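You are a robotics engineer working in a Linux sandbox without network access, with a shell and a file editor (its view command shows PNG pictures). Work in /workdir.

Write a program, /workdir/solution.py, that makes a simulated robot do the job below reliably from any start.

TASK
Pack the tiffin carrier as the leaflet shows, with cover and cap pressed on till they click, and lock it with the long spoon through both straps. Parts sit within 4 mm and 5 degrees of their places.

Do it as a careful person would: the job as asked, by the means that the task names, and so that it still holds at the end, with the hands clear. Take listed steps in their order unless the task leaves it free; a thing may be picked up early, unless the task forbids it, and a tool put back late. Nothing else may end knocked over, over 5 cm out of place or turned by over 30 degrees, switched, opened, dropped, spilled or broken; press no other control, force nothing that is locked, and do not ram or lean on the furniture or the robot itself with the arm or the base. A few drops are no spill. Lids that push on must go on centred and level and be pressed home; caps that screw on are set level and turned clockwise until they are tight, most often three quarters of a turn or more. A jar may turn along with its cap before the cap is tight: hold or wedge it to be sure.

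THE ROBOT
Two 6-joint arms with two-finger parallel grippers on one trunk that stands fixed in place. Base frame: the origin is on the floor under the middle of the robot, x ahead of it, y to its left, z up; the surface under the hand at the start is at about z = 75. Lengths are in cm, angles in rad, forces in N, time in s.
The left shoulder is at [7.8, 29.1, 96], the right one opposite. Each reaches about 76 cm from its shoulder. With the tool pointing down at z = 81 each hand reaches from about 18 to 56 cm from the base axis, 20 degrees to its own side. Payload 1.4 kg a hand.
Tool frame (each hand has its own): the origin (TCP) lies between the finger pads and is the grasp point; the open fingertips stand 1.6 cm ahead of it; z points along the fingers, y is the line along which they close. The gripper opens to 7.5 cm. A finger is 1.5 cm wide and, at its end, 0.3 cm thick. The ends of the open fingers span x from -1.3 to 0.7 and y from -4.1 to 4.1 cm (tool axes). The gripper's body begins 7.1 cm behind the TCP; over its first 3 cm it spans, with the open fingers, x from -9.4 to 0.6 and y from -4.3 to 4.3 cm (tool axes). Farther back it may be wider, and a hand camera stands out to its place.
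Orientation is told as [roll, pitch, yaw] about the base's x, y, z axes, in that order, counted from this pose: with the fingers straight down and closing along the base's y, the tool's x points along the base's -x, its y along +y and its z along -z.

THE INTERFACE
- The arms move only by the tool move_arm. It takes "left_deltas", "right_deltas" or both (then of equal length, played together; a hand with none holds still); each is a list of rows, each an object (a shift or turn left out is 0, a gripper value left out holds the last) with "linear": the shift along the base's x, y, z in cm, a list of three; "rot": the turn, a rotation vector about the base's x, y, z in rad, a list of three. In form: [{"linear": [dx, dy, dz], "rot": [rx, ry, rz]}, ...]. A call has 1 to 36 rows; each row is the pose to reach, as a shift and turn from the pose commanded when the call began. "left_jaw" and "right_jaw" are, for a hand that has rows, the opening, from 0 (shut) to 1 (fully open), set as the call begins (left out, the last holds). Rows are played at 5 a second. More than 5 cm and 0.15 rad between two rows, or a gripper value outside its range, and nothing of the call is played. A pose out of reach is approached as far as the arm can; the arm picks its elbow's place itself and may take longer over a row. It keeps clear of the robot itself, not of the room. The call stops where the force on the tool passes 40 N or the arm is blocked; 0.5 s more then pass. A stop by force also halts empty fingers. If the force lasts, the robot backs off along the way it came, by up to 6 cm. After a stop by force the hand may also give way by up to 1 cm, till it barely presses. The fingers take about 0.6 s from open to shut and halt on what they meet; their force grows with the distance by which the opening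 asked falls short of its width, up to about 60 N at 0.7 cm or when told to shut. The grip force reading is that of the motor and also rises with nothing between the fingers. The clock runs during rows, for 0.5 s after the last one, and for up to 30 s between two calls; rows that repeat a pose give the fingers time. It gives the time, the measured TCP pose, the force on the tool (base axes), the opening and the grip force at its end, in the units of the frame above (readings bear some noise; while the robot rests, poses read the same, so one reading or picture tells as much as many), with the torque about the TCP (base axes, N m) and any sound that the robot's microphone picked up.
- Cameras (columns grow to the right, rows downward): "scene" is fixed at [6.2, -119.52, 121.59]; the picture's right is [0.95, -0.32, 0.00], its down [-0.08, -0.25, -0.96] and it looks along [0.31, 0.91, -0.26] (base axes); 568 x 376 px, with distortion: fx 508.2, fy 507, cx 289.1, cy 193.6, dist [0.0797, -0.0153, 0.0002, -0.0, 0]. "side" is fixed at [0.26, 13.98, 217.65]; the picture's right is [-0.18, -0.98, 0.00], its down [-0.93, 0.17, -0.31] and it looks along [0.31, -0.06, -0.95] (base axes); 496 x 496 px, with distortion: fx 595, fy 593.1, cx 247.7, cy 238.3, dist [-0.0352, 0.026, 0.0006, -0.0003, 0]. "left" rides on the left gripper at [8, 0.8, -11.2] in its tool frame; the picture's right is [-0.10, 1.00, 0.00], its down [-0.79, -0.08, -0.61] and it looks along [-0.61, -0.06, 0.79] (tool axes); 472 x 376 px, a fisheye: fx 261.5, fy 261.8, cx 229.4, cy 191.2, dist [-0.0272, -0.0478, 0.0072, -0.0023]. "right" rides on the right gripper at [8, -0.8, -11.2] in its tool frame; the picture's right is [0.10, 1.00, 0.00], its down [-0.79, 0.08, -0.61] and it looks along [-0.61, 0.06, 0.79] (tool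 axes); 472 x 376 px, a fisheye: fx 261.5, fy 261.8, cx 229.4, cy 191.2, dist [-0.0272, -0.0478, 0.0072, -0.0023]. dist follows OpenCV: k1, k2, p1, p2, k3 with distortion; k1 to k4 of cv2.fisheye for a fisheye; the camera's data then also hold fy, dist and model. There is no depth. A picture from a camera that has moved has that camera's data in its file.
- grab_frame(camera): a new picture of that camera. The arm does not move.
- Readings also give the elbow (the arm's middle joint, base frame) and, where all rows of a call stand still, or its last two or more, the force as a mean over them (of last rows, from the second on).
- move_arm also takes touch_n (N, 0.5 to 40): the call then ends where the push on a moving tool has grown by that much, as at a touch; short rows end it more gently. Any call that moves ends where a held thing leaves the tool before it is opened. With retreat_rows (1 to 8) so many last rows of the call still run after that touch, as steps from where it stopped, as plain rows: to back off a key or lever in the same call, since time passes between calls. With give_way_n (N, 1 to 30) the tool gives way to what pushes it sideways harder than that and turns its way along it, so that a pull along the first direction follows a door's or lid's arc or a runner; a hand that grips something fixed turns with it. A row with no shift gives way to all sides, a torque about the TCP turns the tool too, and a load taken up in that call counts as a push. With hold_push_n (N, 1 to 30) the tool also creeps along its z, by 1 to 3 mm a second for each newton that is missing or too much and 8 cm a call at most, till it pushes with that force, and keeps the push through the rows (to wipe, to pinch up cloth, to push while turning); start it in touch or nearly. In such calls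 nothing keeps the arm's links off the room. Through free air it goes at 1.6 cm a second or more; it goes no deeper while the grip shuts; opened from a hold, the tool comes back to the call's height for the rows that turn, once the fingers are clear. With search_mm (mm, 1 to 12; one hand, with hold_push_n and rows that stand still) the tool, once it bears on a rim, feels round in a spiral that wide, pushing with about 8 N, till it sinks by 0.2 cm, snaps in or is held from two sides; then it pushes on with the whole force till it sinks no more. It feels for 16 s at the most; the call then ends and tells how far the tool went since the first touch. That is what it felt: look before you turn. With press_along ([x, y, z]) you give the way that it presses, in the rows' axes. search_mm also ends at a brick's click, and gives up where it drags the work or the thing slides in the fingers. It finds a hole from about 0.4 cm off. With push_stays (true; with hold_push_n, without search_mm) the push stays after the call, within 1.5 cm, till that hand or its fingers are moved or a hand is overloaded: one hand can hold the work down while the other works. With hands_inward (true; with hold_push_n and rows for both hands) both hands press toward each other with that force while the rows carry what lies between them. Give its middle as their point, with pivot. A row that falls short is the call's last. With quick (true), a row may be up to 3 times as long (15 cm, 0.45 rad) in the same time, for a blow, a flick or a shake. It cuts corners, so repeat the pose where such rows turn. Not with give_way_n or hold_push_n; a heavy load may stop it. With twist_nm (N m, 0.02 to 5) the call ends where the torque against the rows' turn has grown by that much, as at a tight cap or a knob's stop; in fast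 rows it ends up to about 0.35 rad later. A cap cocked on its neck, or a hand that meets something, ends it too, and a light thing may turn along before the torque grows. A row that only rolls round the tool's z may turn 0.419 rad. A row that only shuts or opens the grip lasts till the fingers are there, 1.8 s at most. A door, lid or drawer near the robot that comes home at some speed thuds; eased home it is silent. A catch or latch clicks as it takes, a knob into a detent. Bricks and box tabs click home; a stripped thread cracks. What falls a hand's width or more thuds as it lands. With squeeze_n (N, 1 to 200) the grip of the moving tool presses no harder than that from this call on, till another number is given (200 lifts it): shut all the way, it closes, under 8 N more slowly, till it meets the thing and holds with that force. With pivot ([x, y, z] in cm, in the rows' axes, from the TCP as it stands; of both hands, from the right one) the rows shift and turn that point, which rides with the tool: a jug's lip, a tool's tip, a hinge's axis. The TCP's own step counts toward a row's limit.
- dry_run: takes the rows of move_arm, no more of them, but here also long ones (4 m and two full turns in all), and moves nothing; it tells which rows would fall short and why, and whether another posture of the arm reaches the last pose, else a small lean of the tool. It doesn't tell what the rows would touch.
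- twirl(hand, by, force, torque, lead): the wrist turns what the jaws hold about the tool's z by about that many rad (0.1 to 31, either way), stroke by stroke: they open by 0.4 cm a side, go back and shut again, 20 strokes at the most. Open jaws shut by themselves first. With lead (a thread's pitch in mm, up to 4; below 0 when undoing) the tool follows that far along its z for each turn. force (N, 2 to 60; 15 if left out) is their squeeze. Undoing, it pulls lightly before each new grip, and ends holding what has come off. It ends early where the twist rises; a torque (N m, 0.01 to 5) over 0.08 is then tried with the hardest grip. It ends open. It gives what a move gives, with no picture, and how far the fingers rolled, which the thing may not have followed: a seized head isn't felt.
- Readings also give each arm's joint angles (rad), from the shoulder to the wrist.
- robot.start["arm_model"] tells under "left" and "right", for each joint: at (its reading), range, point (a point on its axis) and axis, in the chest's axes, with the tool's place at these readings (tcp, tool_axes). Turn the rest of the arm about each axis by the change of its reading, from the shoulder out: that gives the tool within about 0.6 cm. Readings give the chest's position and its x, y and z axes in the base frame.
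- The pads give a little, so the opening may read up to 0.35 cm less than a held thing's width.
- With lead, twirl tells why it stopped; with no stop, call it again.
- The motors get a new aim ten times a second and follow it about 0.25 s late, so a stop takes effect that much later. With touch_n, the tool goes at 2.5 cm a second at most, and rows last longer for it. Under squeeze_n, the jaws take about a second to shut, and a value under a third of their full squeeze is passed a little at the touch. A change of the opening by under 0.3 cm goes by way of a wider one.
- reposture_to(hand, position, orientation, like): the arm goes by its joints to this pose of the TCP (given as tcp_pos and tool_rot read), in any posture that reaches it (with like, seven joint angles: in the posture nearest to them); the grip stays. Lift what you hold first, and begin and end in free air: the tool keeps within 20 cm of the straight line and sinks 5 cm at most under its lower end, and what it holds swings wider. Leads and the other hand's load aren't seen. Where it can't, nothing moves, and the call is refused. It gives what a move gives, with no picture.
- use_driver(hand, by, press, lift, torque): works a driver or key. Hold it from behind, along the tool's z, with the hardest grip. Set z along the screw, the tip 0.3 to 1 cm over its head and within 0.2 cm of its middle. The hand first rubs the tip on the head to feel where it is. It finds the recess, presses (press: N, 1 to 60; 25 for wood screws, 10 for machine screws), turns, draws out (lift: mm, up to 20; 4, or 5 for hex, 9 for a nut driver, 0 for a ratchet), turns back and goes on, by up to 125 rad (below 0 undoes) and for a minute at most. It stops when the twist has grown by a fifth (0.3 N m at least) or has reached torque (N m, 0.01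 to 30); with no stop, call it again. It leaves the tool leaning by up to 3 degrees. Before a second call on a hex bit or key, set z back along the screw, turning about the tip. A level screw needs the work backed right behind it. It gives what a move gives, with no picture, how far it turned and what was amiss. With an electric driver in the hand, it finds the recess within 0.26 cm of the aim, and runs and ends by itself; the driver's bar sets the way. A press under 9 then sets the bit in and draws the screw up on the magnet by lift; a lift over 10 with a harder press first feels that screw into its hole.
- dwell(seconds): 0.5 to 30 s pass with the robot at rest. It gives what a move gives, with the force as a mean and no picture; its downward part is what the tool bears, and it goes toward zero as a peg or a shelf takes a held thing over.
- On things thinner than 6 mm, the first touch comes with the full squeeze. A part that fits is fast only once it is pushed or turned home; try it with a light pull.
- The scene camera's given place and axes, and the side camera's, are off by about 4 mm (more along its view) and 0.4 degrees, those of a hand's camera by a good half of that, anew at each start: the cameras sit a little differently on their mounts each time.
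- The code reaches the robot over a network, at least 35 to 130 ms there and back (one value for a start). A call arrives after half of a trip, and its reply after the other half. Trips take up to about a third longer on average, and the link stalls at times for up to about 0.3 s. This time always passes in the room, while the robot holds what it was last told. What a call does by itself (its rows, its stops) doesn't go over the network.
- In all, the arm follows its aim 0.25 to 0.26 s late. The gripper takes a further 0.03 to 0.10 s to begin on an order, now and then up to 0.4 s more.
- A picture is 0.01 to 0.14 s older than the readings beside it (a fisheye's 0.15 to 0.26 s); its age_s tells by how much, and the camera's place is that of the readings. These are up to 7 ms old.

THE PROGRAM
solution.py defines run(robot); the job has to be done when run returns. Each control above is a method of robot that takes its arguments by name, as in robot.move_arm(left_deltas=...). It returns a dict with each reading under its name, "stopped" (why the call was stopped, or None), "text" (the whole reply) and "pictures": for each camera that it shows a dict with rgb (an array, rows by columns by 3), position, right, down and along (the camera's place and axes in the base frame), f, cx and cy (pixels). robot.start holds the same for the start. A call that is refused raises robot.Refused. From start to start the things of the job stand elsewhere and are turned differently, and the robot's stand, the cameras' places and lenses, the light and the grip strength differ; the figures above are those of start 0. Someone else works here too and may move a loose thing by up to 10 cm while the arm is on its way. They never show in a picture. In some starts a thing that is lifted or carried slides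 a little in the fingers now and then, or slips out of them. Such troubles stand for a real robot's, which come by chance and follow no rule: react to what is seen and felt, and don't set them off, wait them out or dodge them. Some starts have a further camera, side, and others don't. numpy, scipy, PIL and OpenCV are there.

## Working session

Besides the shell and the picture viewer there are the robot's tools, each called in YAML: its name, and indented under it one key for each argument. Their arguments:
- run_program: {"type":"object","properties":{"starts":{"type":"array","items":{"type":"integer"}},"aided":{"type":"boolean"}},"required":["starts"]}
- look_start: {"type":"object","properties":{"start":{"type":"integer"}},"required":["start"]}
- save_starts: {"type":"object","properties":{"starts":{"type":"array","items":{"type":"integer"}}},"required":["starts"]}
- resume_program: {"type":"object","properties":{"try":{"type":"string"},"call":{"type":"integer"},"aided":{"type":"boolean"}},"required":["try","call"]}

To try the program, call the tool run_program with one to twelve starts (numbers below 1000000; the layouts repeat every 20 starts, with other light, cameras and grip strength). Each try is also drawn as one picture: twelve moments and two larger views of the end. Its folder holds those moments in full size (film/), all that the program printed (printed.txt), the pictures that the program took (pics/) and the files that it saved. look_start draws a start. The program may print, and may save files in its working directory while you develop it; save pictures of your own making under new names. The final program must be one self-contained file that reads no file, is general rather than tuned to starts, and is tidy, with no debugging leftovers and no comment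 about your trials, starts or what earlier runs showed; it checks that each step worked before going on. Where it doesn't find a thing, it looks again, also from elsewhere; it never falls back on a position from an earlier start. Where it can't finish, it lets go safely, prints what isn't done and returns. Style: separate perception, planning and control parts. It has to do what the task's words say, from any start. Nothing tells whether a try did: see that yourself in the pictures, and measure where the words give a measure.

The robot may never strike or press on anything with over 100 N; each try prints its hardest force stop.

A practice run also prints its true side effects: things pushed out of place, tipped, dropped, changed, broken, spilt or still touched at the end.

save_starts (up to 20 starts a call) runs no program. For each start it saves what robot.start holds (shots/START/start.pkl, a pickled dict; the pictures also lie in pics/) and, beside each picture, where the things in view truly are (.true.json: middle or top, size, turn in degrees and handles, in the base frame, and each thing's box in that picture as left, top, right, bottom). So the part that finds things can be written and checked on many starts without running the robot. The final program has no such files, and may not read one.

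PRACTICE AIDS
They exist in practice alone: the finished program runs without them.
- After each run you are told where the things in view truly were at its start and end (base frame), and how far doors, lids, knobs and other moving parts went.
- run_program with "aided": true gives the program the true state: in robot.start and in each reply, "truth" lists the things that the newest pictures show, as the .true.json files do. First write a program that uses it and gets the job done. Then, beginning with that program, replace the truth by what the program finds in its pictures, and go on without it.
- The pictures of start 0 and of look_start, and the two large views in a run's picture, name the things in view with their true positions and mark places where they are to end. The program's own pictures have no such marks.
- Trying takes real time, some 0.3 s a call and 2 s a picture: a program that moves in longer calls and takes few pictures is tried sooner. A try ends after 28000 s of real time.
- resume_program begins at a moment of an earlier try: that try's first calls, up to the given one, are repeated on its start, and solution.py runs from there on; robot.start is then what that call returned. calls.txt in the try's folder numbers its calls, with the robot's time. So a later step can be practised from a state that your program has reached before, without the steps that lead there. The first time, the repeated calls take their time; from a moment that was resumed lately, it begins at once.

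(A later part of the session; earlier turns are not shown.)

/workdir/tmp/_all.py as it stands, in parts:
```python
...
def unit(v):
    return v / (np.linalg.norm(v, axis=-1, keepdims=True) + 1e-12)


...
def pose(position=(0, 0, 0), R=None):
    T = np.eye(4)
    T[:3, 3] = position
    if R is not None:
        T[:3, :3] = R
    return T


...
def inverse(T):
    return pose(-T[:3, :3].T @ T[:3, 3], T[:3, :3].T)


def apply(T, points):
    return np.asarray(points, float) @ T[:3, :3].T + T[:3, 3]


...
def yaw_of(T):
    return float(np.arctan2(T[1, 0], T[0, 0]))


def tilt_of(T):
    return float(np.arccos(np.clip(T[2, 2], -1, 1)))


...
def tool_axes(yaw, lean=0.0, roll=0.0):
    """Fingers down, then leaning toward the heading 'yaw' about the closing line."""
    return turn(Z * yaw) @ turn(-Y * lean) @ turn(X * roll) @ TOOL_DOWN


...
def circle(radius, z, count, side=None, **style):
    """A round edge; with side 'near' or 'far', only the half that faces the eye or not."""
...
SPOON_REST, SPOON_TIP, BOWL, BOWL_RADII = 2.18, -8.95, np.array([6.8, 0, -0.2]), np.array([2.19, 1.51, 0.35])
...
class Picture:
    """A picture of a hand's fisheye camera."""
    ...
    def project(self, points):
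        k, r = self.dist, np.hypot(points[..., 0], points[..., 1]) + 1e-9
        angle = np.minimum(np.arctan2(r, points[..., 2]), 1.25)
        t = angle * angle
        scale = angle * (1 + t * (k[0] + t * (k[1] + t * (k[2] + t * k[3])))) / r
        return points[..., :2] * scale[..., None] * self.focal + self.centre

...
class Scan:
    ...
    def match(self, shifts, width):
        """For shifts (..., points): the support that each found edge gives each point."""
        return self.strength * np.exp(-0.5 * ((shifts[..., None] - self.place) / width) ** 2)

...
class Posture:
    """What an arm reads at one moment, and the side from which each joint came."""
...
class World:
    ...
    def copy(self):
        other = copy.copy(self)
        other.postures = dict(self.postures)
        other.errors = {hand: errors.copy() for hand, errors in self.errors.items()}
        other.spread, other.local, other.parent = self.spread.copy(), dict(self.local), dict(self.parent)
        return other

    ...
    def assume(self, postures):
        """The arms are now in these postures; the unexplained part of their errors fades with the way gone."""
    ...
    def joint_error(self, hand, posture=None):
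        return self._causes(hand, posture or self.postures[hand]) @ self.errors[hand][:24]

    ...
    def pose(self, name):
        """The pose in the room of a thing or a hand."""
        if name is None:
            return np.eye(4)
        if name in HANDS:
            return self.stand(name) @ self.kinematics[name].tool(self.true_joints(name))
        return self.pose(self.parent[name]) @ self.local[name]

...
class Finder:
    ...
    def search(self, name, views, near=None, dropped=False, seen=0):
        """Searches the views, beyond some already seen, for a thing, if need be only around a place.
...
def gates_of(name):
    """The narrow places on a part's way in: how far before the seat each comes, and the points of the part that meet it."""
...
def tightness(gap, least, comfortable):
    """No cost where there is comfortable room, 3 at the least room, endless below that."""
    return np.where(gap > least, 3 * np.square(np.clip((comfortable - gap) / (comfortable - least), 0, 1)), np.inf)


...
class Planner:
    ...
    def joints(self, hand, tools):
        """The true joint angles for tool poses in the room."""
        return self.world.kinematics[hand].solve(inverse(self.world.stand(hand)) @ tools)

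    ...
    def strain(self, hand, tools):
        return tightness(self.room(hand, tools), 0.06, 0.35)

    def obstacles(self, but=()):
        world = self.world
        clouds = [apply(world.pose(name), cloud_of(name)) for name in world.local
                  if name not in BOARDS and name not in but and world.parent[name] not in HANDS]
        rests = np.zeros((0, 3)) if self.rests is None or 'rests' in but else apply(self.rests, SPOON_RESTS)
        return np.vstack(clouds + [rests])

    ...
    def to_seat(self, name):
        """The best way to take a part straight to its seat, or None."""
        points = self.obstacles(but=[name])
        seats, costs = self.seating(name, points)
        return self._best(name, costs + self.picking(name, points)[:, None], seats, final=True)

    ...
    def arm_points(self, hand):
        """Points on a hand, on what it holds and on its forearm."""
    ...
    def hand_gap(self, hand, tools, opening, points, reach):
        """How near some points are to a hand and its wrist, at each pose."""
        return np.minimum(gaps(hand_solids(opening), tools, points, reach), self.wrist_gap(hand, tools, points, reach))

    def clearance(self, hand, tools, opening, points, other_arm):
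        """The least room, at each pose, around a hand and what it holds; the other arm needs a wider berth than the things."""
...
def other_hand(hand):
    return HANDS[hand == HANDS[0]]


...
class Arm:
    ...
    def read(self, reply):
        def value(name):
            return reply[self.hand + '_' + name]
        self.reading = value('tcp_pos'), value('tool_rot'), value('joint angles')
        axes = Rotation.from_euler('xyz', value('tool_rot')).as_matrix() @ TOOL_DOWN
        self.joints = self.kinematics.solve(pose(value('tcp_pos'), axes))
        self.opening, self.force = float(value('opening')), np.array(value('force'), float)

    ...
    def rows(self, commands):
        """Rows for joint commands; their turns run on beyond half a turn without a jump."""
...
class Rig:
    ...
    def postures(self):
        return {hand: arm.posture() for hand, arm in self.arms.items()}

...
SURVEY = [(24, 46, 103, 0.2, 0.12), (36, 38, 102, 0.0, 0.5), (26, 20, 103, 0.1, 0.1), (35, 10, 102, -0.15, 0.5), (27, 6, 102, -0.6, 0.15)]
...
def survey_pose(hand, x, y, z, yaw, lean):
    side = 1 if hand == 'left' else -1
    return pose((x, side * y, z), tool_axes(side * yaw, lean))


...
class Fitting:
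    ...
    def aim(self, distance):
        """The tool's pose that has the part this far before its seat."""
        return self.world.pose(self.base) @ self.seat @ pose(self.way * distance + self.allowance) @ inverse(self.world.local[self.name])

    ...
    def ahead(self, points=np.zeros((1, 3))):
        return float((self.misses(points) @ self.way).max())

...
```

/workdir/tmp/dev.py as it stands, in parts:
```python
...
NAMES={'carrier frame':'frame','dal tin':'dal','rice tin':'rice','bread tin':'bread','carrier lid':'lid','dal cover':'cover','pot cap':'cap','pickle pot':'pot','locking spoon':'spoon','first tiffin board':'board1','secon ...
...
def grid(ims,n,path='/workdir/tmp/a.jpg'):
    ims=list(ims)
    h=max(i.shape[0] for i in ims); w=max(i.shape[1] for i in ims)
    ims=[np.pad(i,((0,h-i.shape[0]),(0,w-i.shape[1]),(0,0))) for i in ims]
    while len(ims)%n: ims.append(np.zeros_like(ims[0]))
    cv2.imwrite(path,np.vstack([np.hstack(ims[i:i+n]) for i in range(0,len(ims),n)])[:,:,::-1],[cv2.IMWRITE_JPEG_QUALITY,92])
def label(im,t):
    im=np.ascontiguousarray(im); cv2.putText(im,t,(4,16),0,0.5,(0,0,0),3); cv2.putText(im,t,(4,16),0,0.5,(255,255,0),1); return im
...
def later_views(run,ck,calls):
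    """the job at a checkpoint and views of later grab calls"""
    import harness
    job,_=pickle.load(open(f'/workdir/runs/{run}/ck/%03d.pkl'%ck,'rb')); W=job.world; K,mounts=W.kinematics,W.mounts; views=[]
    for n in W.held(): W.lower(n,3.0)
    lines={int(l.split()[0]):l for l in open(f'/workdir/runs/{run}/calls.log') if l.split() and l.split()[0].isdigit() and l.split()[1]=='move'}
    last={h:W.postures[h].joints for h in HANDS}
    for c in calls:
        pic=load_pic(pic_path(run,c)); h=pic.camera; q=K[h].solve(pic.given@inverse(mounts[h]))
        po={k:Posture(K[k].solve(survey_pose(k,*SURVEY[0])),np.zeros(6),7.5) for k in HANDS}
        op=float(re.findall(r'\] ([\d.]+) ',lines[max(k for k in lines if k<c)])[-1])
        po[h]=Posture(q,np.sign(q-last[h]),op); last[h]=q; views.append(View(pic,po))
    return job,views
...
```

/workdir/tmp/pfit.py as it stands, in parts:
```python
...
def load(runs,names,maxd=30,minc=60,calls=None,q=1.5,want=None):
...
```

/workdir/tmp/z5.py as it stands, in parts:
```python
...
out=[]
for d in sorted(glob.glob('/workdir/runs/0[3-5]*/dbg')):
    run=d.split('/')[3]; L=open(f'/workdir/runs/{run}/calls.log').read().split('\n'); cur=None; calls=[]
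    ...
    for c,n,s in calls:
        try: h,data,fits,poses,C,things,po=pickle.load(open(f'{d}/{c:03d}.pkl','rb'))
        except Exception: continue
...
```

```bash
cd /workdir; cat src/k_arm.py; sed -n 60,166p src/l_rig.py
```

```text
# ======================================================================================
# Control 1: an arm that follows joint paths in spite of its friction.
# ======================================================================================

class Friction:
    """A moving joint stops short of its command by a load's share plus a drag against its way."""
    SCATTER = np.array([2.0, 2.8, 3.2, 3.0, 3.0, 2.5]) * 1e-3

    def __init__(self):
        self.terms = np.array([[0, 0, 0, 0, 0, 0], [5, 13, 11, 8.5, 7, 7.5]]).T * 1e-3
        self.spread = np.tile(np.diag([3e-3, 2.5e-3]) ** 2, (6, 1, 1))

    def lag(self, side):
        return self.terms[:, 0] + side * self.terms[:, 1]

    def doubt(self, load, drag=0.0):
        self.spread[:, 0, 0] += np.square(load)
        self.spread[:, 1, 1] += np.square(drag)

    def learn(self, lag, side, moved):
        for j in np.flatnonzero(moved):
            row = np.array([1.0, side[j]])
            variance = row @ self.spread[j] @ row + self.SCATTER[j] ** 2
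            gain = self.spread[j] @ row / variance
            self.terms[j] += gain * np.clip(lag[j] - row @ self.terms[j], -3 * np.sqrt(variance), 3 * np.sqrt(variance))
            self.spread[j] -= np.outer(gain, row @ self.spread[j])


class Arm:
    MOST_ROWS, FULL_OPENING, FULL_SQUEEZE, STILL = 36, 7.5, 200, 0.002
    STIFFNESS = np.array([80, 80, 80, 10, 10, 10.0])

    def __init__(self, robot, hand):
        self.robot, self.hand = robot, hand
        self.kinematics = Kinematics(robot.start, hand)
        self.friction = Friction()
        self.side, self.bend, self.astray, self.clicked = np.zeros(6), np.zeros(6), False, False
        self.load, self.load_centre = 0.0, np.zeros(3)
        self.read(robot.start)
        self.command = self.joints.copy()

    def read(self, reply):
        def value(name):
            return reply[self.hand + '_' + name]
        self.reading = value('tcp_pos'), value('tool_rot'), value('joint angles')
        axes = Rotation.from_euler('xyz', value('tool_rot')).as_matrix() @ TOOL_DOWN
        self.joints = self.kinematics.solve(pose(value('tcp_pos'), axes))
        self.opening, self.force = float(value('opening')), np.array(value('force'), float)

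    def posture(self):
        return Posture(self.joints, self.side, self.opening, self.load)

    def rows(self, commands):
        """Rows for joint commands; their turns run on beyond half a turn without a jump."""
        start, turned, rows = self.kinematics.tool(self.command), np.zeros(3), []
        for tool in self.kinematics.tool(np.array(commands)):
            short = turn_of(tool[:3, :3] @ start[:3, :3].T)
            turned = min(short, short - 2 * np.pi * unit(short), key=lambda way: np.linalg.norm(way - turned))
            rows.append({'linear': (tool[:3, 3] - start[:3, 3]).tolist(), 'rot': turned.tolist()})
        return rows

    def divided(self, commands):
        """The commands, with more put in where a step would be too long for one row."""
        for before, after in zip([self.command] + commands[:-1], commands):
            step = twist_between(*self.kinematics.tool(np.array([before, after])))
            yield from np.linspace(before, after, int(max(np.linalg.norm(step[:3]) / 4.6, np.linalg.norm(step[3:]) / 0.14)) + 2)[1:]

    def send(self, commands, opening=None, **options):
        """Plays joint commands, one a row; returns why it stopped early, or None."""
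        commands = list(self.divided(commands))[:self.MOST_ROWS]
        options[self.hand + '_deltas'] = self.rows(commands)
        if opening is not None:
            options[self.hand + '_jaw'] = float(np.clip(opening / self.FULL_OPENING, 0, 1))
        try:
            reply = self.robot.move_arm(**options)
        except self.robot.Refused as refusal:
            self.astray = True
            return str(refusal)
        self.read(reply)
        self.command = np.array(commands[-1])
        self.clicked |= bool(re.search(r'heard:.*(snap|click)', reply['text']))
        complaint = re.search(r'out of reach|leant on something', reply['text'])
        stopped = reply.get('stopped') or (complaint and 'the %s arm: %s' % (self.hand, complaint.group()))
        if stopped:
            self.command, self.bend, self.astray = self.joints.copy(), np.zeros(6), True
            self.friction.doubt(0.008)
        return stopped or None

    def lead_for(self, joints, force, point):
        """How far the commands must lead the soft joints for an upward force (N) at a point of the tool."""
        tool, points, axes = self.kinematics.chain(joints)
        return 0.01 * force * np.cross(axes, apply(tool, point) - points)[:, 2] / self.STIFFNESS

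    def follow(self, path, play, free=True, **options):
        """Leads each joint by its lag, play and load, so that the links follow the path. In free air the lags are learnt."""
        before, farthest = self.joints, self.joints + play * self.side
        command, commands, run = self.command - self.bend, [], np.zeros(6)
        for links in path:
            step = links - farthest
            moving = (np.abs(step) > self.STILL) | ((step * self.side > 0) & (run > 0))
            run = np.where(moving, np.where(step * self.side > 0, run, 0) + np.abs(step), run)
            self.side = np.where(moving, np.sign(step), self.side)
            farthest = np.where(moving, links, farthest)
            command = np.where(moving, links - play * self.side + self.friction.lag(self.side), command)
            self.bend = self.lead_for(links, 9.81 * self.load, self.load_centre)
            commands.append(command + self.bend)
        stopped = self.send(commands + commands[-1:], **options)
        travel = min(1.0, float(np.linalg.norm(self.joints - before)))
        self.friction.doubt(2.5e-3 * np.sqrt(travel) + 2e-4, 1e-3 * np.sqrt(travel))
        if free and not stopped:
            self.friction.learn(command - self.joints, self.side, run > 0.007)
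        return stopped

    def grip(self, opening, rows=4, **options):
        return self.send([self.command] * rows, opening, **options)

    def press(self, force, point):
        """Stays in place and presses down with a force (N) at a point of the tool."""
        bend = self.lead_for(self.joints, -force, point)
        commands = list(np.linspace(self.command, self.command + bend - self.bend, 7)[1:])
        self.bend = bend
        return self.send(commands + commands[-1:])

    def bear(self, load, centre=(0, 0, 0)):
        """From now on the hand carries this mass (kg), with its centre at this point of the tool."""
        self.friction.doubt(0.3 * self.lead_for(self.joints, 9.81 * (load - self.load), centre))
        self.load, self.load_centre = load, np.array(centre, float)

    def recall(self):
        """After a stop the commanded pose is unknown; this sets it to where the arm is."""
        position, orientation, like = self.reading
        joints, self.astray = self.joints.copy(), False
        try:
            self.read(self.robot.reposture_to(hand=self.hand, position=position, orientation=orientation, like=like))
        except self.robot.Refused:
            return
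        self.command, self.bend = joints, np.zeros(6)
        self.friction.terms[:, 0] = 0
        self.friction.doubt(0.004)
        return None

    def line(self, hand, target, speed=1.5, **options):
        start = self.world.pose(hand)
        return self.play(hand, np.array([blend(start, target, s) for s in np.linspace(0, 1, 12)]), speed, **options)

    def go(self, hand, target, speed=1.5, **options):
        stopped = self.line(hand, target, speed, **options)
        if stopped:
            raise Trouble(stopped)

    def sweep(self, hand, target):
        """Moves high above everything, where no route is needed."""
        start, end = (self.planner.joints(hand, tool) for tool in (self.world.pose(hand), target))
        self.play(hand, self.world.stand(hand) @ self.world.kinematics[hand].tool(np.linspace(start, end, 12)), 3.2)

    def steady(self, hand):
        if self.arms[hand].astray:
            self.arms[hand].recall()
            self.sync()

    def rehearse(self, *moves):
        """Asks the robot whether its arms would get through some moves (hand, poses), one after the other; bars the pose where not."""
        commands, steps, count = {hand: [arm.command] for hand, arm in self.arms.items()}, [], Arm.MOST_ROWS // len(moves)
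        for mover, tools in moves:
            tools = tools[np.linspace(0, len(tools) - 1, count).astype(int)]
            steps += [(mover, tool) for tool in tools]
            for hand in HANDS:
                commands[hand] += list(self._links(hand, tools)) if hand == mover else commands[hand][-1:] * count
        try:
            text = self.robot.dry_run(**{hand + '_deltas': self.arms[hand].rows(commands[hand][1:]) for hand, _ in moves})['text']
        except self.robot.Refused:
            return True
        rows = [int(row) for row in re.findall(r'fall short: row (\d+)', text)]
        if rows and 'other arm' not in text:
            self.planner.barred.append(steps[min(rows) - 1])
        elif rows:
            self.planner.barred.append(steps[min(min(rows), count) - 1])
        return not rows

    def plan(self, hand, target, opening=0.0, *further):
        """A route to a pose, if there is one that the robot can follow and that leaves room for some further moves."""
        self.steady(hand)
        for _ in range(4):
            tools = self.planner.route(hand, target, max(self.arms[hand].opening, opening))
            if tools is None or self.rehearse((hand, tools), *further):
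                return tools
            if any(self.planner.room(mover, poses).min() < 0 for mover, poses in ((hand, target), *further)):
                break
        return None

    def drive(self, hand, tools, opening=None):
        stopped = self.play(hand, tools, 2.2 if self.arms[hand].load else 3.2, opening=opening)
        if stopped:
            if 'held thing' not in stopped:
                self.planner.barred.append((hand, self.world.pose(hand)))
            raise Trouble(stopped)

    def travel(self, hand, target, opening=None, *further):
        tools = self.plan(hand, target, opening or 0.0, *further)
        if tools is None:
            self.planner.barred.append((hand, target))
            raise Trouble('no clear way for the %s hand' % hand)
        self.drive(hand, tools, opening)

    def grip(self, hand, opening, **options):
        stopped = self.arms[hand].grip(opening, **options)
        self.sync()
        return stopped

    def press(self, hand, force, point):
        stopped = self.arms[hand].press(force, point)
        self.sync()
        return stopped

    def offset(self, hand, target, focus):
        """The twist, at a pose that rides with the tool, that is still missing to a target."""
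        return twist_between(self.world.pose(hand) @ focus, target @ focus)

    def trim(self, hand, target, focus, tolerances, onward, tries=10):
        """Sticking joints can't creep: backs off those that matter and brings them up again, from the side that suits the way onward.
        Tells whether the hand had to move."""
        arm, world = self.arms[hand], self.world
        for attempt in range(tries + 1):
            miss = self.offset(hand, target, focus) / tolerances
            jacobian = arm.kinematics.jacobian(arm.joints)
            coming = np.linalg.solve(jacobian, np.append(world.pose(hand)[:3, :3].T @ onward, np.zeros(3)))
            slopes = adjoint(inverse(focus)) @ jacobian / np.array(tolerances)[:, None]
            best, steps = miss @ miss, None
            if best < 1 + 0.3 * attempt or attempt == tries:
                break
            for subset in self.SUBSETS:
                part = slopes[:, subset]
                step = np.linalg.solve(part.T @ part + np.eye(len(subset)) / 0.05 ** 2, part.T @ miss)
                cost = np.square(miss - part @ step).sum() + 0.3 * np.square(part * Friction.SCATTER[subset]).sum()
                if cost < best:
                    best, steps = cost, np.zeros(6)
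                    steps[subset] = step
            if steps is None:
                break
            sides = np.where(np.abs(coming) > 0.004, np.sign(coming), np.where(np.abs(steps) > 0.009, np.sign(steps), arm.side + (arm.side == 0)))
            goal = arm.joints + world.errors[hand][World.PLAY] * arm.side + steps
            back = np.where(steps == 0, 0, np.where(steps * sides > 0.009, steps, 0.011 * sides))
            stopped = self._follow(hand, [goal - share * back for share in (1, 1, 0.6, 0.3, 0)])
            if stopped:
                raise Trouble(stopped)
        return attempt > 0
```

```bash
cd /workdir/tmp; export OMP_NUM_THREADS=1 OPENBLAS_NUM_THREADS=1; cat > y4.py <<'E'
from dev import *
run=sys.argv[1]; ims=[]
for c in map(int,sys.argv[2:]):
    h,data,fits,poses,C,things,po=pickle.load(open(f'/workdir/runs/{run}/dbg/{c:03d}.pkl','rb')); pic=Picture(h,data)
    tip=apply(inverse(C)@poses['spoon'],X*(SPOON_TIP+.5)); px=pic.project(tip); k=10; r=30
    im=cv2.resize(np.clip(pic.raw*1.1,0,255).astype(np.uint8),None,fx=k,fy=k,interpolation=cv2.INTER_CUBIC)
    for n in ('spoon','frame'):
        if n in fits:
            for p,hit in zip(pic.project(apply(inverse(C)@poses[n],fits[n][1])),fits[n][2]): cv2.circle(im,tuple(int(v) for v in np.rint((p+.5)*k-.5)),2,(0,255,0) if n=='spoon' else (255,0,255),-1)
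    im=np.pad(im,((400,400),(400,400),(0,0))); x,y=((px*k)+400).astype(int); ims.append(label(im[y-r*k:y+r*k,x-r*k:x+r*k][::-1,::-1].copy(),str(c)+h))
    tr={NAMES.get(t['name']):t for t in things or []}
    if 'spoon' in tr and 'frame' in tr: print(c,h,'true',tr['spoon']['centre'],tr['spoon']['yaw'],tr['spoon'].get('tilt'),tr['frame']['centre'],tr['frame']['yaw'],'est',poses['spoon'][:3,3],poses['frame'][:3,3],'%.1f %.1f'%(np.degrees(yaw_of(poses['spoon'])),np.degrees(yaw_of(poses['frame']))))
grid(ims,3)
E
awk '/seated lid/{p=1} p' ../runs/053_start115/calls.log | grep -B2 -E "spoon \[ ?1\.[789]|spoon \[13\.1" | grep 'look l' | cut -c1-12 | tr '\n' ' '; python y4.py 053_start115 483 486 487 $(awk '/seated lid/{p=1} p' ../runs/053_start115/calls.log | grep -B2 -E "spoon \[ ?1\.[789]" | grep 'look l' | cut -d' ' -f1 | head -3)
```

```text
486 look l   506 look l   539 look l   563 look l   576 look l   596 look l   602 look l   620 look l   631 look l   679 look l   483 left true [50.9, -19.9, 88.4] -67.0 2 [45.0, -5.7, 82.6] -67.0 est [ 51.16 -19.75  88.87] [45.37 -5.79 75.  ] -67.5 112.6
486 left true [50.6, -19.3, 88.2] -68.0 2 [45.0, -5.7, 82.6] -67.0 est [ 50.86 -19.14  88.64] [45.36 -5.78 75.  ] -67.8 112.6
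487 right true [50.6, -19.3, 88.2] -68.0 2 [45.0, -5.7, 82.6] -67.0 est [ 50.83 -19.25  88.71] [45.36 -5.79 75.  ] -67.9 112.6
563 left true [46.3, -8.9, 88.3] -67.0 2 [45.0, -5.7, 82.6] -67.0 est [46.44 -8.61 88.75] [45.48 -5.84 74.97] -67.6 113.0
576 left true [46.2, -8.9, 88.3] -67.0 2 [45.0, -5.7, 82.6] -67.0 est [46.48 -8.62 88.8 ] [45.48 -5.85 74.99] -67.4 112.8
596 left true [46.3, -8.9, 88.5] -67.0 3 [45.0, -5.7, 82.6] -67.0 est [46.59 -8.69 89.01] [45.48 -5.82 75.01] -67.4 112.9
```

View /workdir/tmp/a.jpg

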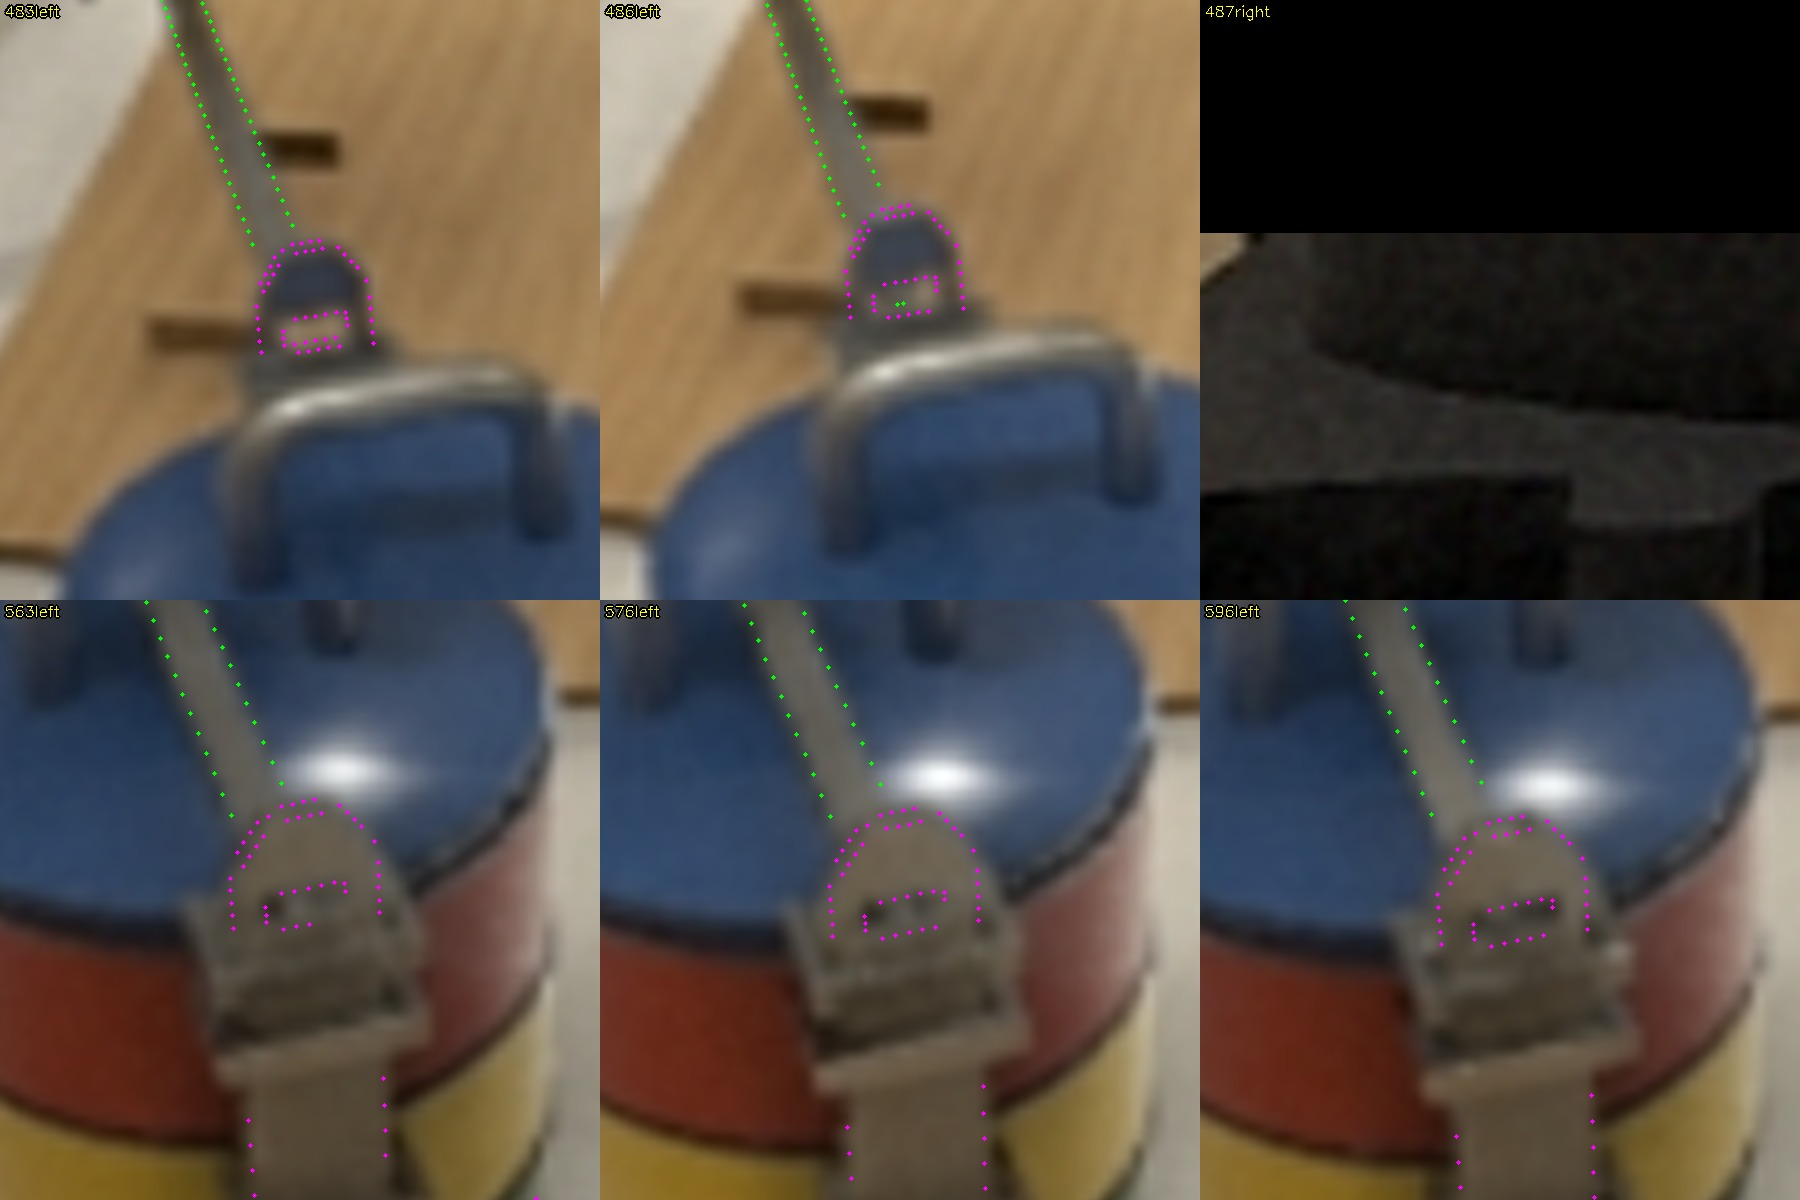

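```bash
cd /workdir/tmp; export OMP_NUM_THREADS=1 OPENBLAS_NUM_THREADS=1; cat > y5.py <<'E'
from dev import *
G=[g for g,_ in gates_of('spoon')]
for d in sorted(glob.glob('/workdir/runs/0[3-5]*/dbg')):
    run=d.split('/')[3]; L=open(f'/workdir/runs/{run}/calls.log').read().split('\n'); rows=[]
    for i,l in enumerate(L):
        m2=re.match(r'\s+spoon \[([^\]]*)\] sd.*array\(\[([^\]]*)\]',l)
        if m2 and re.match(r'\d+ look',L[i-2]): rows.append((int(L[i-2].split()[0]),np.array(m2[1].split(),float),np.array(m2[2].split(','),float)))
    if not rows or int(run[:3])<34: continue
    dz=[];dx=[];ang=None;tl=[]
    for c,s,tip in rows:
        try: h,data,fits,poses,C,things,po=pickle.load(open(f'{d}/{c:03d}.pkl','rb'))
        except Exception: continue
        eye=apply(inverse(poses['frame']),C[:3,3])-Z*13.7; eye[0]*=np.sign(poses['frame'][:3,0]@poses['spoon'][:3,0])
        ang=np.degrees([np.arctan2(abs(eye[1]),-eye[0]),np.arcsin(unit(eye)[2])]),np.linalg.norm(eye)
        tr={NAMES.get(t['name']):t for t in things or []}
        if 'spoon' in tr and 'frame' in tr and 1<s[0]<14.2:
            dz.append(poses['spoon'][2,3]-poses['frame'][2,3]-(tr['spoon']['centre'][2]+.23-75)); 
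            dx.append(np.linalg.norm((poses['spoon']-poses['frame'])[:2,3])-np.linalg.norm(np.subtract(tr['spoon']['centre'],tr['frame']['centre'])[:2]))
            tl.append((tr['spoon'].get('tilt',0),np.degrees(tilt_of(poses['spoon']))))
    blocked=[sum(g-.35<=s[0]<g+.12 for c,s,t in rows) for g in G]
    if ang: print(run,'blocked',*blocked,'az/el',ang[0].round(),'d %.0f'%ang[1],('dz %.2f dx %.2f'%(np.mean(dz),np.mean(dx)),np.mean(tl,0).round(1)) if dz else '')
E
python y5.py | sed "s/array//; s/[(')]//g"
```

```text
034_start24 blocked 0 0 az/el [67. 37.] d 30 dz 0.01 dx 0.09, [0.7, 0.8]
034_start40 blocked 0 0 az/el [87. 35.] d 37 dz -0.04 dx 0.06, [1.8, 0.5]
034_start42 blocked 0 0 az/el [49. 36.] d 36 dz 0.01 dx 0.11, [0.3, 0.6]
034_start45 blocked 0 0 az/el [14. 36.] d 36 dz 0.16 dx 0.02, [0.7, 0.5]
034_start49 blocked 0 0 az/el [63. 37.] d 30 dz 0.02 dx -0.06, [1. , 0.7]
034_start52 blocked 0 0 az/el [27. 37.] d 30 dz 0.05 dx 0.07, [0.8, 0.5]
034_start56 blocked 0 0 az/el [67. 35.] d 37 dz 0.01 dx 0.09, [0.8, 0.8]
034_start57 blocked 0 0 az/el [77. 36.] d 36 dz 0.01 dx 0.11, [0.8, 0.6]
034_start58 blocked 0 0 az/el [55. 36.] d 36 dz 0.06 dx -0.05, [0.8, 0.4]
034_start59 blocked 0 0 az/el [50. 36.] d 25 dz -0.01 dx 0.10, [0. , 0.4]
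036_start50 blocked 0 0 az/el [21. 36.] d 36 dz 0.07 dx -0.05, [0.6, 0.6]
038_start58 blocked 0 0 az/el [22. 36.] d 36 dz 0.08 dx 0.13, [0.5, 0.6]
039_start58 blocked 0 0 az/el [22. 37.] d 36 dz -0.05 dx 0.24, [1. , 0.4]
041_start60 blocked 0 0 az/el [67. 36.] d 31 dz 0.05 dx 0.01, [0.4, 0.4]
041_start61 blocked 3 0 az/el [14. 38.] d 30 dz 0.14 dx -0.01, [1.3, 0.8]
041_start62 blocked 0 0 az/el [38. 36.] d 30 dz 0.04 dx -0.04, [2.1, 0.5]
041_start63 blocked 0 0 az/el [53. 37.] d 30 dz -0.08 dx 0.03, [1.3, 0.3]
041_start65 blocked 0 0 az/el [30. 37.] d 30 dz 0.07 dx -0.03, [0.8, 0.6]
041_start66 blocked 0 0 az/el [22. 37.] d 36 dz 0.04 dx 0.05, [0.7, 0.4]
041_start67 blocked 0 0 az/el [15. 37.] d 36 dz 0.04 dx -0.04, [1. , 0.2]
041_start68 blocked 0 0 az/el [16. 37.] d 36 dz 0.13 dx -0.09, [1. , 0.7]
041_start69 blocked 0 0 az/el [17. 37.] d 36 dz 0.13 dx -0.16, [0.6, 0.6]
041_start70 blocked 0 0 az/el [17. 37.] d 36 dz 0.08 dx -0.05, [0.9, 0.7]
041_start71 blocked 0 0 az/el [49. 37.] d 30 dz -0.03 dx 0.12, [0.7, 0.3]
045_start60 blocked 0 0 az/el [49. 37.] d 30 dz 0.00 dx -0.02, [1.1, 0.6]
047_start60 blocked 0 0 az/el [49. 37.] d 30 dz 0.09 dx -0.01, [0.7, 0.6]
049_start87 blocked 0 0 az/el [16. 37.] d 35 dz 0.09 dx -0.19, [0.5, 0.7]
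049_start88 blocked 0 0 az/el [15. 37.] d 36 dz 0.15 dx -0.22, [0.3, 0.6]
049_start89 blocked 0 0 az/el [12. 37.] d 36 dz 0.13 dx -0.12, [0.9, 0.7]
050_start88 blocked 1 1 az/el [15. 37.] d 36 dz 0.17 dx -0.20, [0.8, 0.6]
050_start92 blocked 0 0 az/el [20. 37.] d 25 dz 0.10 dx 0.27, [0.9, 0.6]
052_start97 blocked 0 0 az/el [71. 36.] d 31 dz 0.11 dx 0.05, [0.4, 0.5]
053_start106 blocked 0 0 az/el [35. 37.] d 30 dz -0.02 dx 0.09, [0.8, 0.4]
053_start109 blocked 0 0 az/el [14. 37.] d 35 dz 0.04 dx -0.04, [0.5, 0.7]
053_start110 blocked 0 0 az/el [16. 36.] d 36 dz 0.02 dx 0.06, [0.9, 0.6]
053_start111 blocked 0 0 az/el [48. 36.] d 30 dz -0.01 dx -0.13, [1. , 0.5]
053_start112 blocked 0 0 az/el [34. 36.] d 36 dz 0.07 dx 0.13, [0.5, 0.6]
053_start113 blocked 0 0 az/el [30. 37.] d 30 dz 0.02 dx 0.16, [0.6, 0.6]
053_start114 blocked 0 1 az/el [19. 36.] d 36 dz 0.11 dx 0.12, [0.9, 0.6]
053_start115 blocked 4 6 az/el [11. 37.] d 36 dz 0.30 dx -0.30, [1.4, 1. ]
053_start116 blocked 0 0 az/el [13. 36.] d 36 dz 0.05 dx 0.10, [1. , 0.6]
053_start118 blocked 12 0 az/el [ 7. 37.] d 35 dz 0.34 dx -0.29, [1.1, 0.6]
053_start119 blocked 0 0 az/el [50. 36.] d 30 dz 0.04 dx -0.06, [0.4, 0.4]
053_start97 blocked 0 0 az/el [60. 36.] d 31 dz 0.26 dx 0.00, [2.8, 2.3]
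```

```bash
cd /workdir/tmp; export OMP_NUM_THREADS=1 OPENBLAS_NUM_THREADS=1; cat > y6.py <<'E'
from dev import *
import harness
def spoon_state(run):
    L=open(f'/workdir/runs/{run}/calls.log').read(); m=re.search(r'== pick spoon \w+ [\d.]+ final.*?\[ck (\d+)\]',L,re.S)
    job,ex=pickle.load(open(f'/workdir/runs/{run}/ck/%03d.pkl'%int(m[1]),'rb')); W=job.world; P=job.planner; P.__dict__.update(setbacks=0,relayed=[])
    t=P.to_seat('spoon'); F=Fitting(job.watch,t); po=dict(W.postures); o=other_hand(t.hand)
    po[t.hand]=Posture(P.joints(t.hand,F.aim(F.length))-W.joint_error(t.hand),po[t.hand].side,po[t.hand].opening)
    po[o]=Posture(P.joints(o,survey_pose(o,*SURVEY[0])),po[o].side,po[o].opening); W.assume(po)
    return job,F,o
if __name__=='__main__':
  for run in sys.argv[1:]:
    job,F,hand=spoon_state(run); world=job.world; P=job.planner
    seat=world.pose('frame')@F.seat; point=seat[:3,3]; foot=world.kinematics[hand].base
    swept=np.vstack([P.arm_points(F.hand)-seat[:3,0]*g for g in np.linspace(0,F.ahead(),4)])
    outward=np.arctan2(*(point-foot)[1::-1]); C=list(itertools.product(np.linspace(-1.5,1.5,11),(0.3,0.5,0.7,0.9,1.1),(0,5,10,16),(-.45,0,.45))); tools=[]
    for yaw,lean,far,pan in C:
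        R=tool_axes(outward+yaw,lean); tools.append(pose(point-R@(world.mounts[hand][:3,3]+(21+far)*unit(np.array([-0.27,pan,1]))),R))
    tools=np.array(tools); op=world.postures[hand].opening
    room=P.clearance(hand,tools,op,P.obstacles(),P.arm_points(F.hand)); st=P.strain(hand,tools); gap=P.hand_gap(hand,tools,op,swept,10.)
    eye=apply(inverse(seat),(tools@world.mounts[hand])[:,:3,3]); az=np.degrees(np.arctan2(abs(eye[:,1]),-eye[:,0])); el=np.degrees(np.arcsin(unit(eye)[:,2]))
    slant=np.degrees(np.arctan2(abs(eye[:,1]),eye[:,2])); near=np.linalg.norm(tools[:,:2,3]-foot[:2],axis=1)
    c=st+tightness(room,1.5,4)+tightness(gap,4.5,10)+0.2*np.maximum(24-near,0)
    print(run,point,np.degrees(yaw_of(seat)).round())
    for lo in range(10,80,10):
        k=np.flatnonzero((slant>=lo)&(slant<lo+10)&np.isfinite(c))
        for i in k[np.argsort(c[k]+0.1*np.array(C)[k,2])][:2]: print('  slant %.0f az %.0f el %.0f'%(slant[i],az[i],el[i]),np.round(C[i],2),'strain %.1f room %.1f gap %.1f near %.0f'%(st[i],room[i],gap[i],near[i]),'side %.0f'%eye[i,1])
E
python y6.py 053_start115 053_start118 053_start116
```

```text
053_start115 [45.76 -7.13 88.76] -68.0
  slant 16 az 3 el 11 [-0.9   1.1  10.    0.45] strain 0.0 room 4.0 gap 7.6 near 35 side 2
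  slant 16 az 3 el 11 [-0.9   1.1  16.    0.45] strain 0.0 room 4.0 gap 10.0 near 31 side 2
  slant 22 az 10 el 23 [-0.6  0.9 16.   0. ] strain 0.0 room 4.0 gap 10.0 near 39 side 6
  slant 21 az 14 el 32 [ 0.3   0.7  16.   -0.45] strain 0.0 room 4.0 gap 9.2 near 37 side -7
  slant 39 az 10 el 12 [-0.6  1.1 10.   0. ] strain 0.0 room 4.0 gap 8.4 near 41 side 5
  slant 31 az 7 el 12 [-0.3  1.1 10.   0. ] strain 0.0 room 4.0 gap 8.4 near 38 side -4
  slant 47 az 27 el 23 [-0.9  0.9 10.   0. ] strain 0.0 room 4.0 gap 7.1 near 46 side 13
  slant 43 az 24 el 24 [ 0.   0.9 16.   0. ] strain 0.0 room 4.0 gap 7.7 near 34 side -14
  slant 56 az 35 el 21 [-0.6   0.9  10.   -0.45] strain 0.1 room 4.0 gap 8.3 near 53 side 17
  slant 51 az 14 el 11 [-0.6   1.1  10.    0.45] strain 0.0 room 4.0 gap 8.1 near 35 side -7
  slant 65 az 27 el 12 [-0.9  1.1 10.   0. ] strain 0.0 room 4.0 gap 8.4 near 45 side 14
  slant 62 az 24 el 12 [ 0.   1.1 10.   0. ] strain 0.0 room 4.0 gap 8.2 near 38 side -13
  slant 71 az 34 el 11 [-0.6   1.1  10.   -0.45] strain 0.0 room 4.0 gap 8.6 near 52 side 17
  slant 71 az 34 el 11 [-0.6   1.1  16.   -0.45] strain 0.0 room 4.0 gap 10.0 near 51 side 20
053_start118 [43.37 -5.7  88.77] -67.0
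  slant 13 az 6 el 23 [-0.3  0.9 16.   0. ] strain 0.0 room 4.0 gap 10.0 near 33 side -4
  slant 19 az 12 el 32 [ 0.3   0.7  16.   -0.45] strain 0.0 room 4.0 gap 9.1 near 35 side -7
  slant 26 az 6 el 12 [-0.3  1.1 10.   0. ] strain 0.0 room 4.0 gap 8.4 near 36 side -3
  slant 22 az 4 el 11 [-0.9   1.1  10.    0.45] strain 0.0 room 4.0 gap 7.7 near 33 side 2
  slant 32 az 14 el 21 [-0.6   0.9  10.    0.45] strain 0.0 room 4.0 gap 7.8 near 34 side -7
  slant 32 az 14 el 21 [-0.6   0.9  16.    0.45] strain 0.0 room 4.0 gap 10.0 near 29 side -8
  slant 43 az 11 el 12 [-0.6  1.1 10.   0. ] strain 0.0 room 4.0 gap 8.3 near 38 side 6
  slant 49 az 13 el 11 [-0.6   1.1  10.    0.45] strain 0.0 room 4.0 gap 8.0 near 33 side -7
  slant 57 az 37 el 21 [-0.6   0.9  10.   -0.45] strain 0.0 room 4.0 gap 8.5 near 51 side 17
  slant 56 az 16 el 11 [ 0.3   1.1  10.   -0.45] strain 0.0 room 4.0 gap 7.8 near 35 side -9
  slant 69 az 30 el 11 [-0.3   1.1  10.    0.45] strain 0.0 room 4.0 gap 8.5 near 35 side -15
  slant 66 az 28 el 12 [-0.9  1.1 10.   0. ] strain 0.0 room 4.0 gap 8.3 near 43 side 14
  slant 72 az 35 el 11 [-0.6   1.1  10.   -0.45] strain 0.0 room 4.0 gap 8.8 near 50 side 18
  slant 72 az 35 el 11 [-0.6   1.1  16.   -0.45] strain 0.0 room 4.0 gap 10.0 near 49 side 21
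053_start116 [48.63 -3.25 88.81] -67.0
  slant 12 az 5 el 23 [-0.6  0.9 16.   0. ] strain 0.0 room 4.0 gap 10.0 near 38 side 3
  slant 15 az 14 el 42 [ 0.3   0.5  16.   -0.45] strain 0.0 room 4.0 gap 9.4 near 41 side -7
  slant 24 az 5 el 12 [-0.6  1.1 10.   0. ] strain 0.0 room 4.0 gap 8.5 near 41 side 3
  slant 25 az 16 el 31 [-0.3   0.7  10.   -0.45] strain 0.0 room 4.0 gap 8.1 near 50 side 7
  slant 31 az 14 el 21 [-0.3   0.9  10.   -0.45] strain 0.0 room 4.0 gap 8.1 near 48 side 7
  slant 31 az 14 el 21 [-0.3   0.9  16.   -0.45] strain 0.0 room 4.0 gap 10.0 near 45 side 8
  slant 48 az 12 el 11 [-0.3   1.1  10.   -0.45] strain 0.0 room 4.0 gap 7.9 near 46 side 6
  slant 44 az 12 el 12 [-0.3  1.1 10.   0. ] strain 0.0 room 4.0 gap 7.7 near 38 side -6
  slant 53 az 31 el 21 [-0.6   0.9  10.   -0.45] strain 0.1 room 4.0 gap 9.4 near 53 side 15
  slant 58 az 19 el 11 [-0.6   1.1  16.    0.45] strain 0.0 room 4.0 gap 10.0 near 29 side -12
  slant 69 az 29 el 11 [-0.6   1.1  10.   -0.45] strain 0.0 room 4.0 gap 10.0 near 52 side 15
  slant 62 az 23 el 12 [-0.9  1.1 10.   0. ] strain 0.0 room 4.0 gap 8.9 near 45 side 12
  slant 73 az 39 el 11 [ 0.6   1.1  16.   -0.45] strain 0.0 room 4.0 gap 9.8 near 30 side -23
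  slant 71 az 36 el 11 [-0.3   1.1  16.    0.45] strain 0.0 room 4.0 gap 9.4 near 32 side -21
```

```bash
cd /workdir; awk '/ck 352/{p=1} p' runs/053_start97/calls.log | head -62 | cut -c1-230 | sed 's/  */ /g' | grep -v ' look ' ; tail -32 runs/053_start97/calls.log | cut -c1-200 | grep -v '^ '
```

```text
[ck 352]
354 move r 13 [51.68, -21.72, 88.92] [-0.1, 0.5, -0.2] 2.89 
356 move l 30 [40.76, 6.7, 103.26] [0.1, 0.8, -0.6] 5.04 
 spoon [15.7 0.04 -0.05 2.29 0.21 -1.16] sd [0.07 0.06 0.06 1.4 0.49 0.53] ('tip', array([15.7 , 0.14, -0.03]))
359 move r 10 [51.69, -19.75, 88.76] [-1.5, -0.2, -0.5] 2.89 
 spoon [13.7 -0.12 -0.36 -0.3 -0.29 0.53] sd [0.06 0.04 0.04 1.07 0.37 0.39] ('tip', array([13.7 , -0.17, -0.38]))
362 move r 6 [51.76, -19.87, 88.81] [-1.9, -0.5, -1.0] 2.89 
363 move r 6 [51.82, -19.78, 88.86] [-1.1, -0.2, -0.4] 2.89 
364 move r 6 [52.06, -19.66, 88.85] [-0.9, 0.4, 0.3] 2.89 
365 move r 6 [52.0, -19.8, 88.85] [-1.5, -0.2, -0.4] 2.89 
366 move r 6 [51.91, -19.79, 88.82] [0.5, 0.2, 0.3] 2.89 
 spoon [13.79 0.09 -0.17 0.12 1.13 0.14] sd [0.05 0.04 0.04 0.91 0.32 0.33] ('tip', array([13.79, 0.08, -0.07]))
369 move r 6 [52.06, -19.68, 88.86] [0.4, 0.5, 0.0] 2.89 
370 move r 6 [51.98, -19.85, 88.8] [-0.6, 1.2, -0.9] 2.89 
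 spoon [13.78 0.15 -0.17 0.55 1.3 0.22] sd [0.05 0.04 0.04 0.8 0.28 0.29] ('tip', array([13.78, 0.13, -0.06]))
373 move r 6 [51.74, -19.73, 88.84] [-1.8, -0.7, -0.5] 2.88 
374 move r 6 [51.98, -19.77, 88.81] [-0.9, 0.3, 0.6] 2.88 
375 move r 6 [52.04, -19.82, 88.79] [0.9, 1.1, -0.6] 2.88 
376 move r 6 [52.09, -20.01, 88.81] [-0.5, -0.7, -0.3] 2.88 
377 move r 6 [51.81, -19.96, 88.72] [-0.8, -0.4, -1.3] 2.88 
378 move r 6 [51.9, -19.85, 88.77] [-1.2, -0.5, -0.2] 2.88 
 spoon [13.76 -0.46 0.13 15.56 7.65 5.64] sd [0.08 0.04 0.05 1.83 0.49 0.44] ('tip', array([13.81, -1.02, 0.77]))
381 move r 30 [51.87, -19.37, 89.03] [-2.1, -1.8, -0.4] 2.88 
382 move r 30 [51.64, -19.27, 89.45] [-3.2, -1.4, -0.2] 2.88 
 spoon [13.56 -1.12 0.51 36.73 6.76 -0.67] sd [0.16 0.06 0.09 2.91 0.74 0.57] ('tip', array([13.58, -1.17, 1.11]))
385 move r 27 [51.49, -19.25, 89.7] [-2.1, -1.6, 0.7] 2.88 
386 move r 27 [52.33, -19.72, 88.91] [-1.6, -0.3, 0.3] 2.88 
387 move r 27 [52.02, -19.37, 88.52] [1.7, -0.8, 0.3] 2.87 [ 0.14 1.03 0.66 1.52 1.07 -1.35] ['right hand out of reach, approached as far as the arm can: row 22 (row 22: joint 4 at its end (1 is at the shoulder); short by 0.3
!! TROUBLE the right arm: out of reach
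[ck 387]
388 repo r 0 {'hand': 'right', 'position': [52.02, -19.37, 88.52], 'orientation': [0.197, -0.468, 1.424], 'like': [0.138, 1.035, 0.0, 0.658, 1.52, 1.072, -1.351]} [52.04, -19.32, 88.4] [-2.0, -0.7, -1.2] 2.87 
389 move r 4 {'right_jaw': 0.0} [52.07, -19.32, 88.42] [-0.3, -0.2, -0.2] 2.87 
390 move r 9 [52.02, -21.87, 88.34] [0.7, 0.1, 0.1] 2.87 
391 move l 4 {'left_jaw': 0.672} [40.9, 6.47, 103.5] [-0.8, 0.2, 0.3] 5.04 
!! TROUBLE no way to go on was found
[ck 391]
392 move r 4 {'right_jaw': 0.0} [52.02, -21.89, 88.35] [2.0, 0.7, -1.3] 2.87 
393 move l 4 {'left_jaw': 0.672} [40.91, 6.46, 103.5] [0.1, 0.9, 1.0] 5.04 
!! TROUBLE no way to go on was found
[ck 393]
394 move r 4 {'right_jaw': 0.0} [52.02, -21.9, 88.36] [1.5, -0.5, -0.3] 2.87 
395 move l 4 {'left_jaw': 0.672} [40.91, 6.46, 103.51] [-0.7, -0.2, -0.7] 5.04 
!! TROUBLE no way to go on was found
[ck 395]
396 move r 4 {'right_jaw': 0.0} [52.02, -21.92, 88.37] [1.4, 1.0, 0.3] 2.87 
397 move l 4 {'left_jaw': 0.672} [40.89, 6.47, 103.49] [-0.7, 0.8, 0.2] 5.04 
!! TROUBLE no way to go on was found
[ck 397]
398 move r 4 {'right_jaw': 0.0} [52.04, -21.95, 88.37] [1.3, -0.1, -0.1] 2.87 
399 move l 4 {'left_jaw': 0.672} [40.9, 6.47, 103.49] [0.0, 0.2, 0.7] 5.04 
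411 move l 4 {'left_jaw': 0.672} [40.91, 6.45, 103.49] [-0.3, -0.1, 0.1] 5.04  
!! TROUBLE no way to go on was found
[ck 411]
412 move r 4 {'right_jaw': 0.0} [52.03, -22.01, 88.45] [1.4, -0.5, -0.2] 2.87  
413 move l 4 {'left_jaw': 0.672} [40.92, 6.45, 103.49] [-0.8, 0.6, -0.2] 5.04  
!! TROUBLE no way to go on was found
Traceback (most recent call last):
dev.Trouble: no way to go on was found
[ck 413]
414 move r 4 {'right_jaw': 0.0} [52.03, -22.02, 88.47] [1.0, -0.1, -0.9] 2.87  
415 move l 4 {'left_jaw': 0.672} [40.92, 6.44, 103.49] [-0.1, 0.4, 0.0] 5.04  
416 move r 24 {'touch_n': 5} [51.94, -22.06, 83.62] [0.0, -0.1, 0.3] 2.87  
417 move r 24 {'touch_n': 5} [51.91, -21.87, 77.66] [1.0, -0.7, 2.9] 2.87  
418 move r 4 {'squeeze_n': 200, 'right_jaw': 0.516} [51.84, -21.73, 77.74] [0.2, -0.6, 2.3] 3.87  
[ck 418]
419 move l 4 {'left_jaw': 0.672} [40.93, 6.43, 103.49] [0.9, -0.6, 1.0] 5.04  
420 move r 4 {'right_jaw': 0.516} [51.84, -21.73, 77.74] [1.0, 0.4, 2.8] 3.87  
421 move r 9  [51.82, -21.71, 81.25] [-0.2, -0.9, -0.2] 3.87  
423 move l 30  [23.8, 46.44, 103.17] [-0.1, -1.1, -0.7] 5.04  
425 move r 20  [37.09, -33.1, 93.16] [0.7, 1.1, 0.2] 3.87  
426 move r 20  [23.68, -45.82, 102.72] [-0.7, 0.8, -1.1] 3.87  
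```

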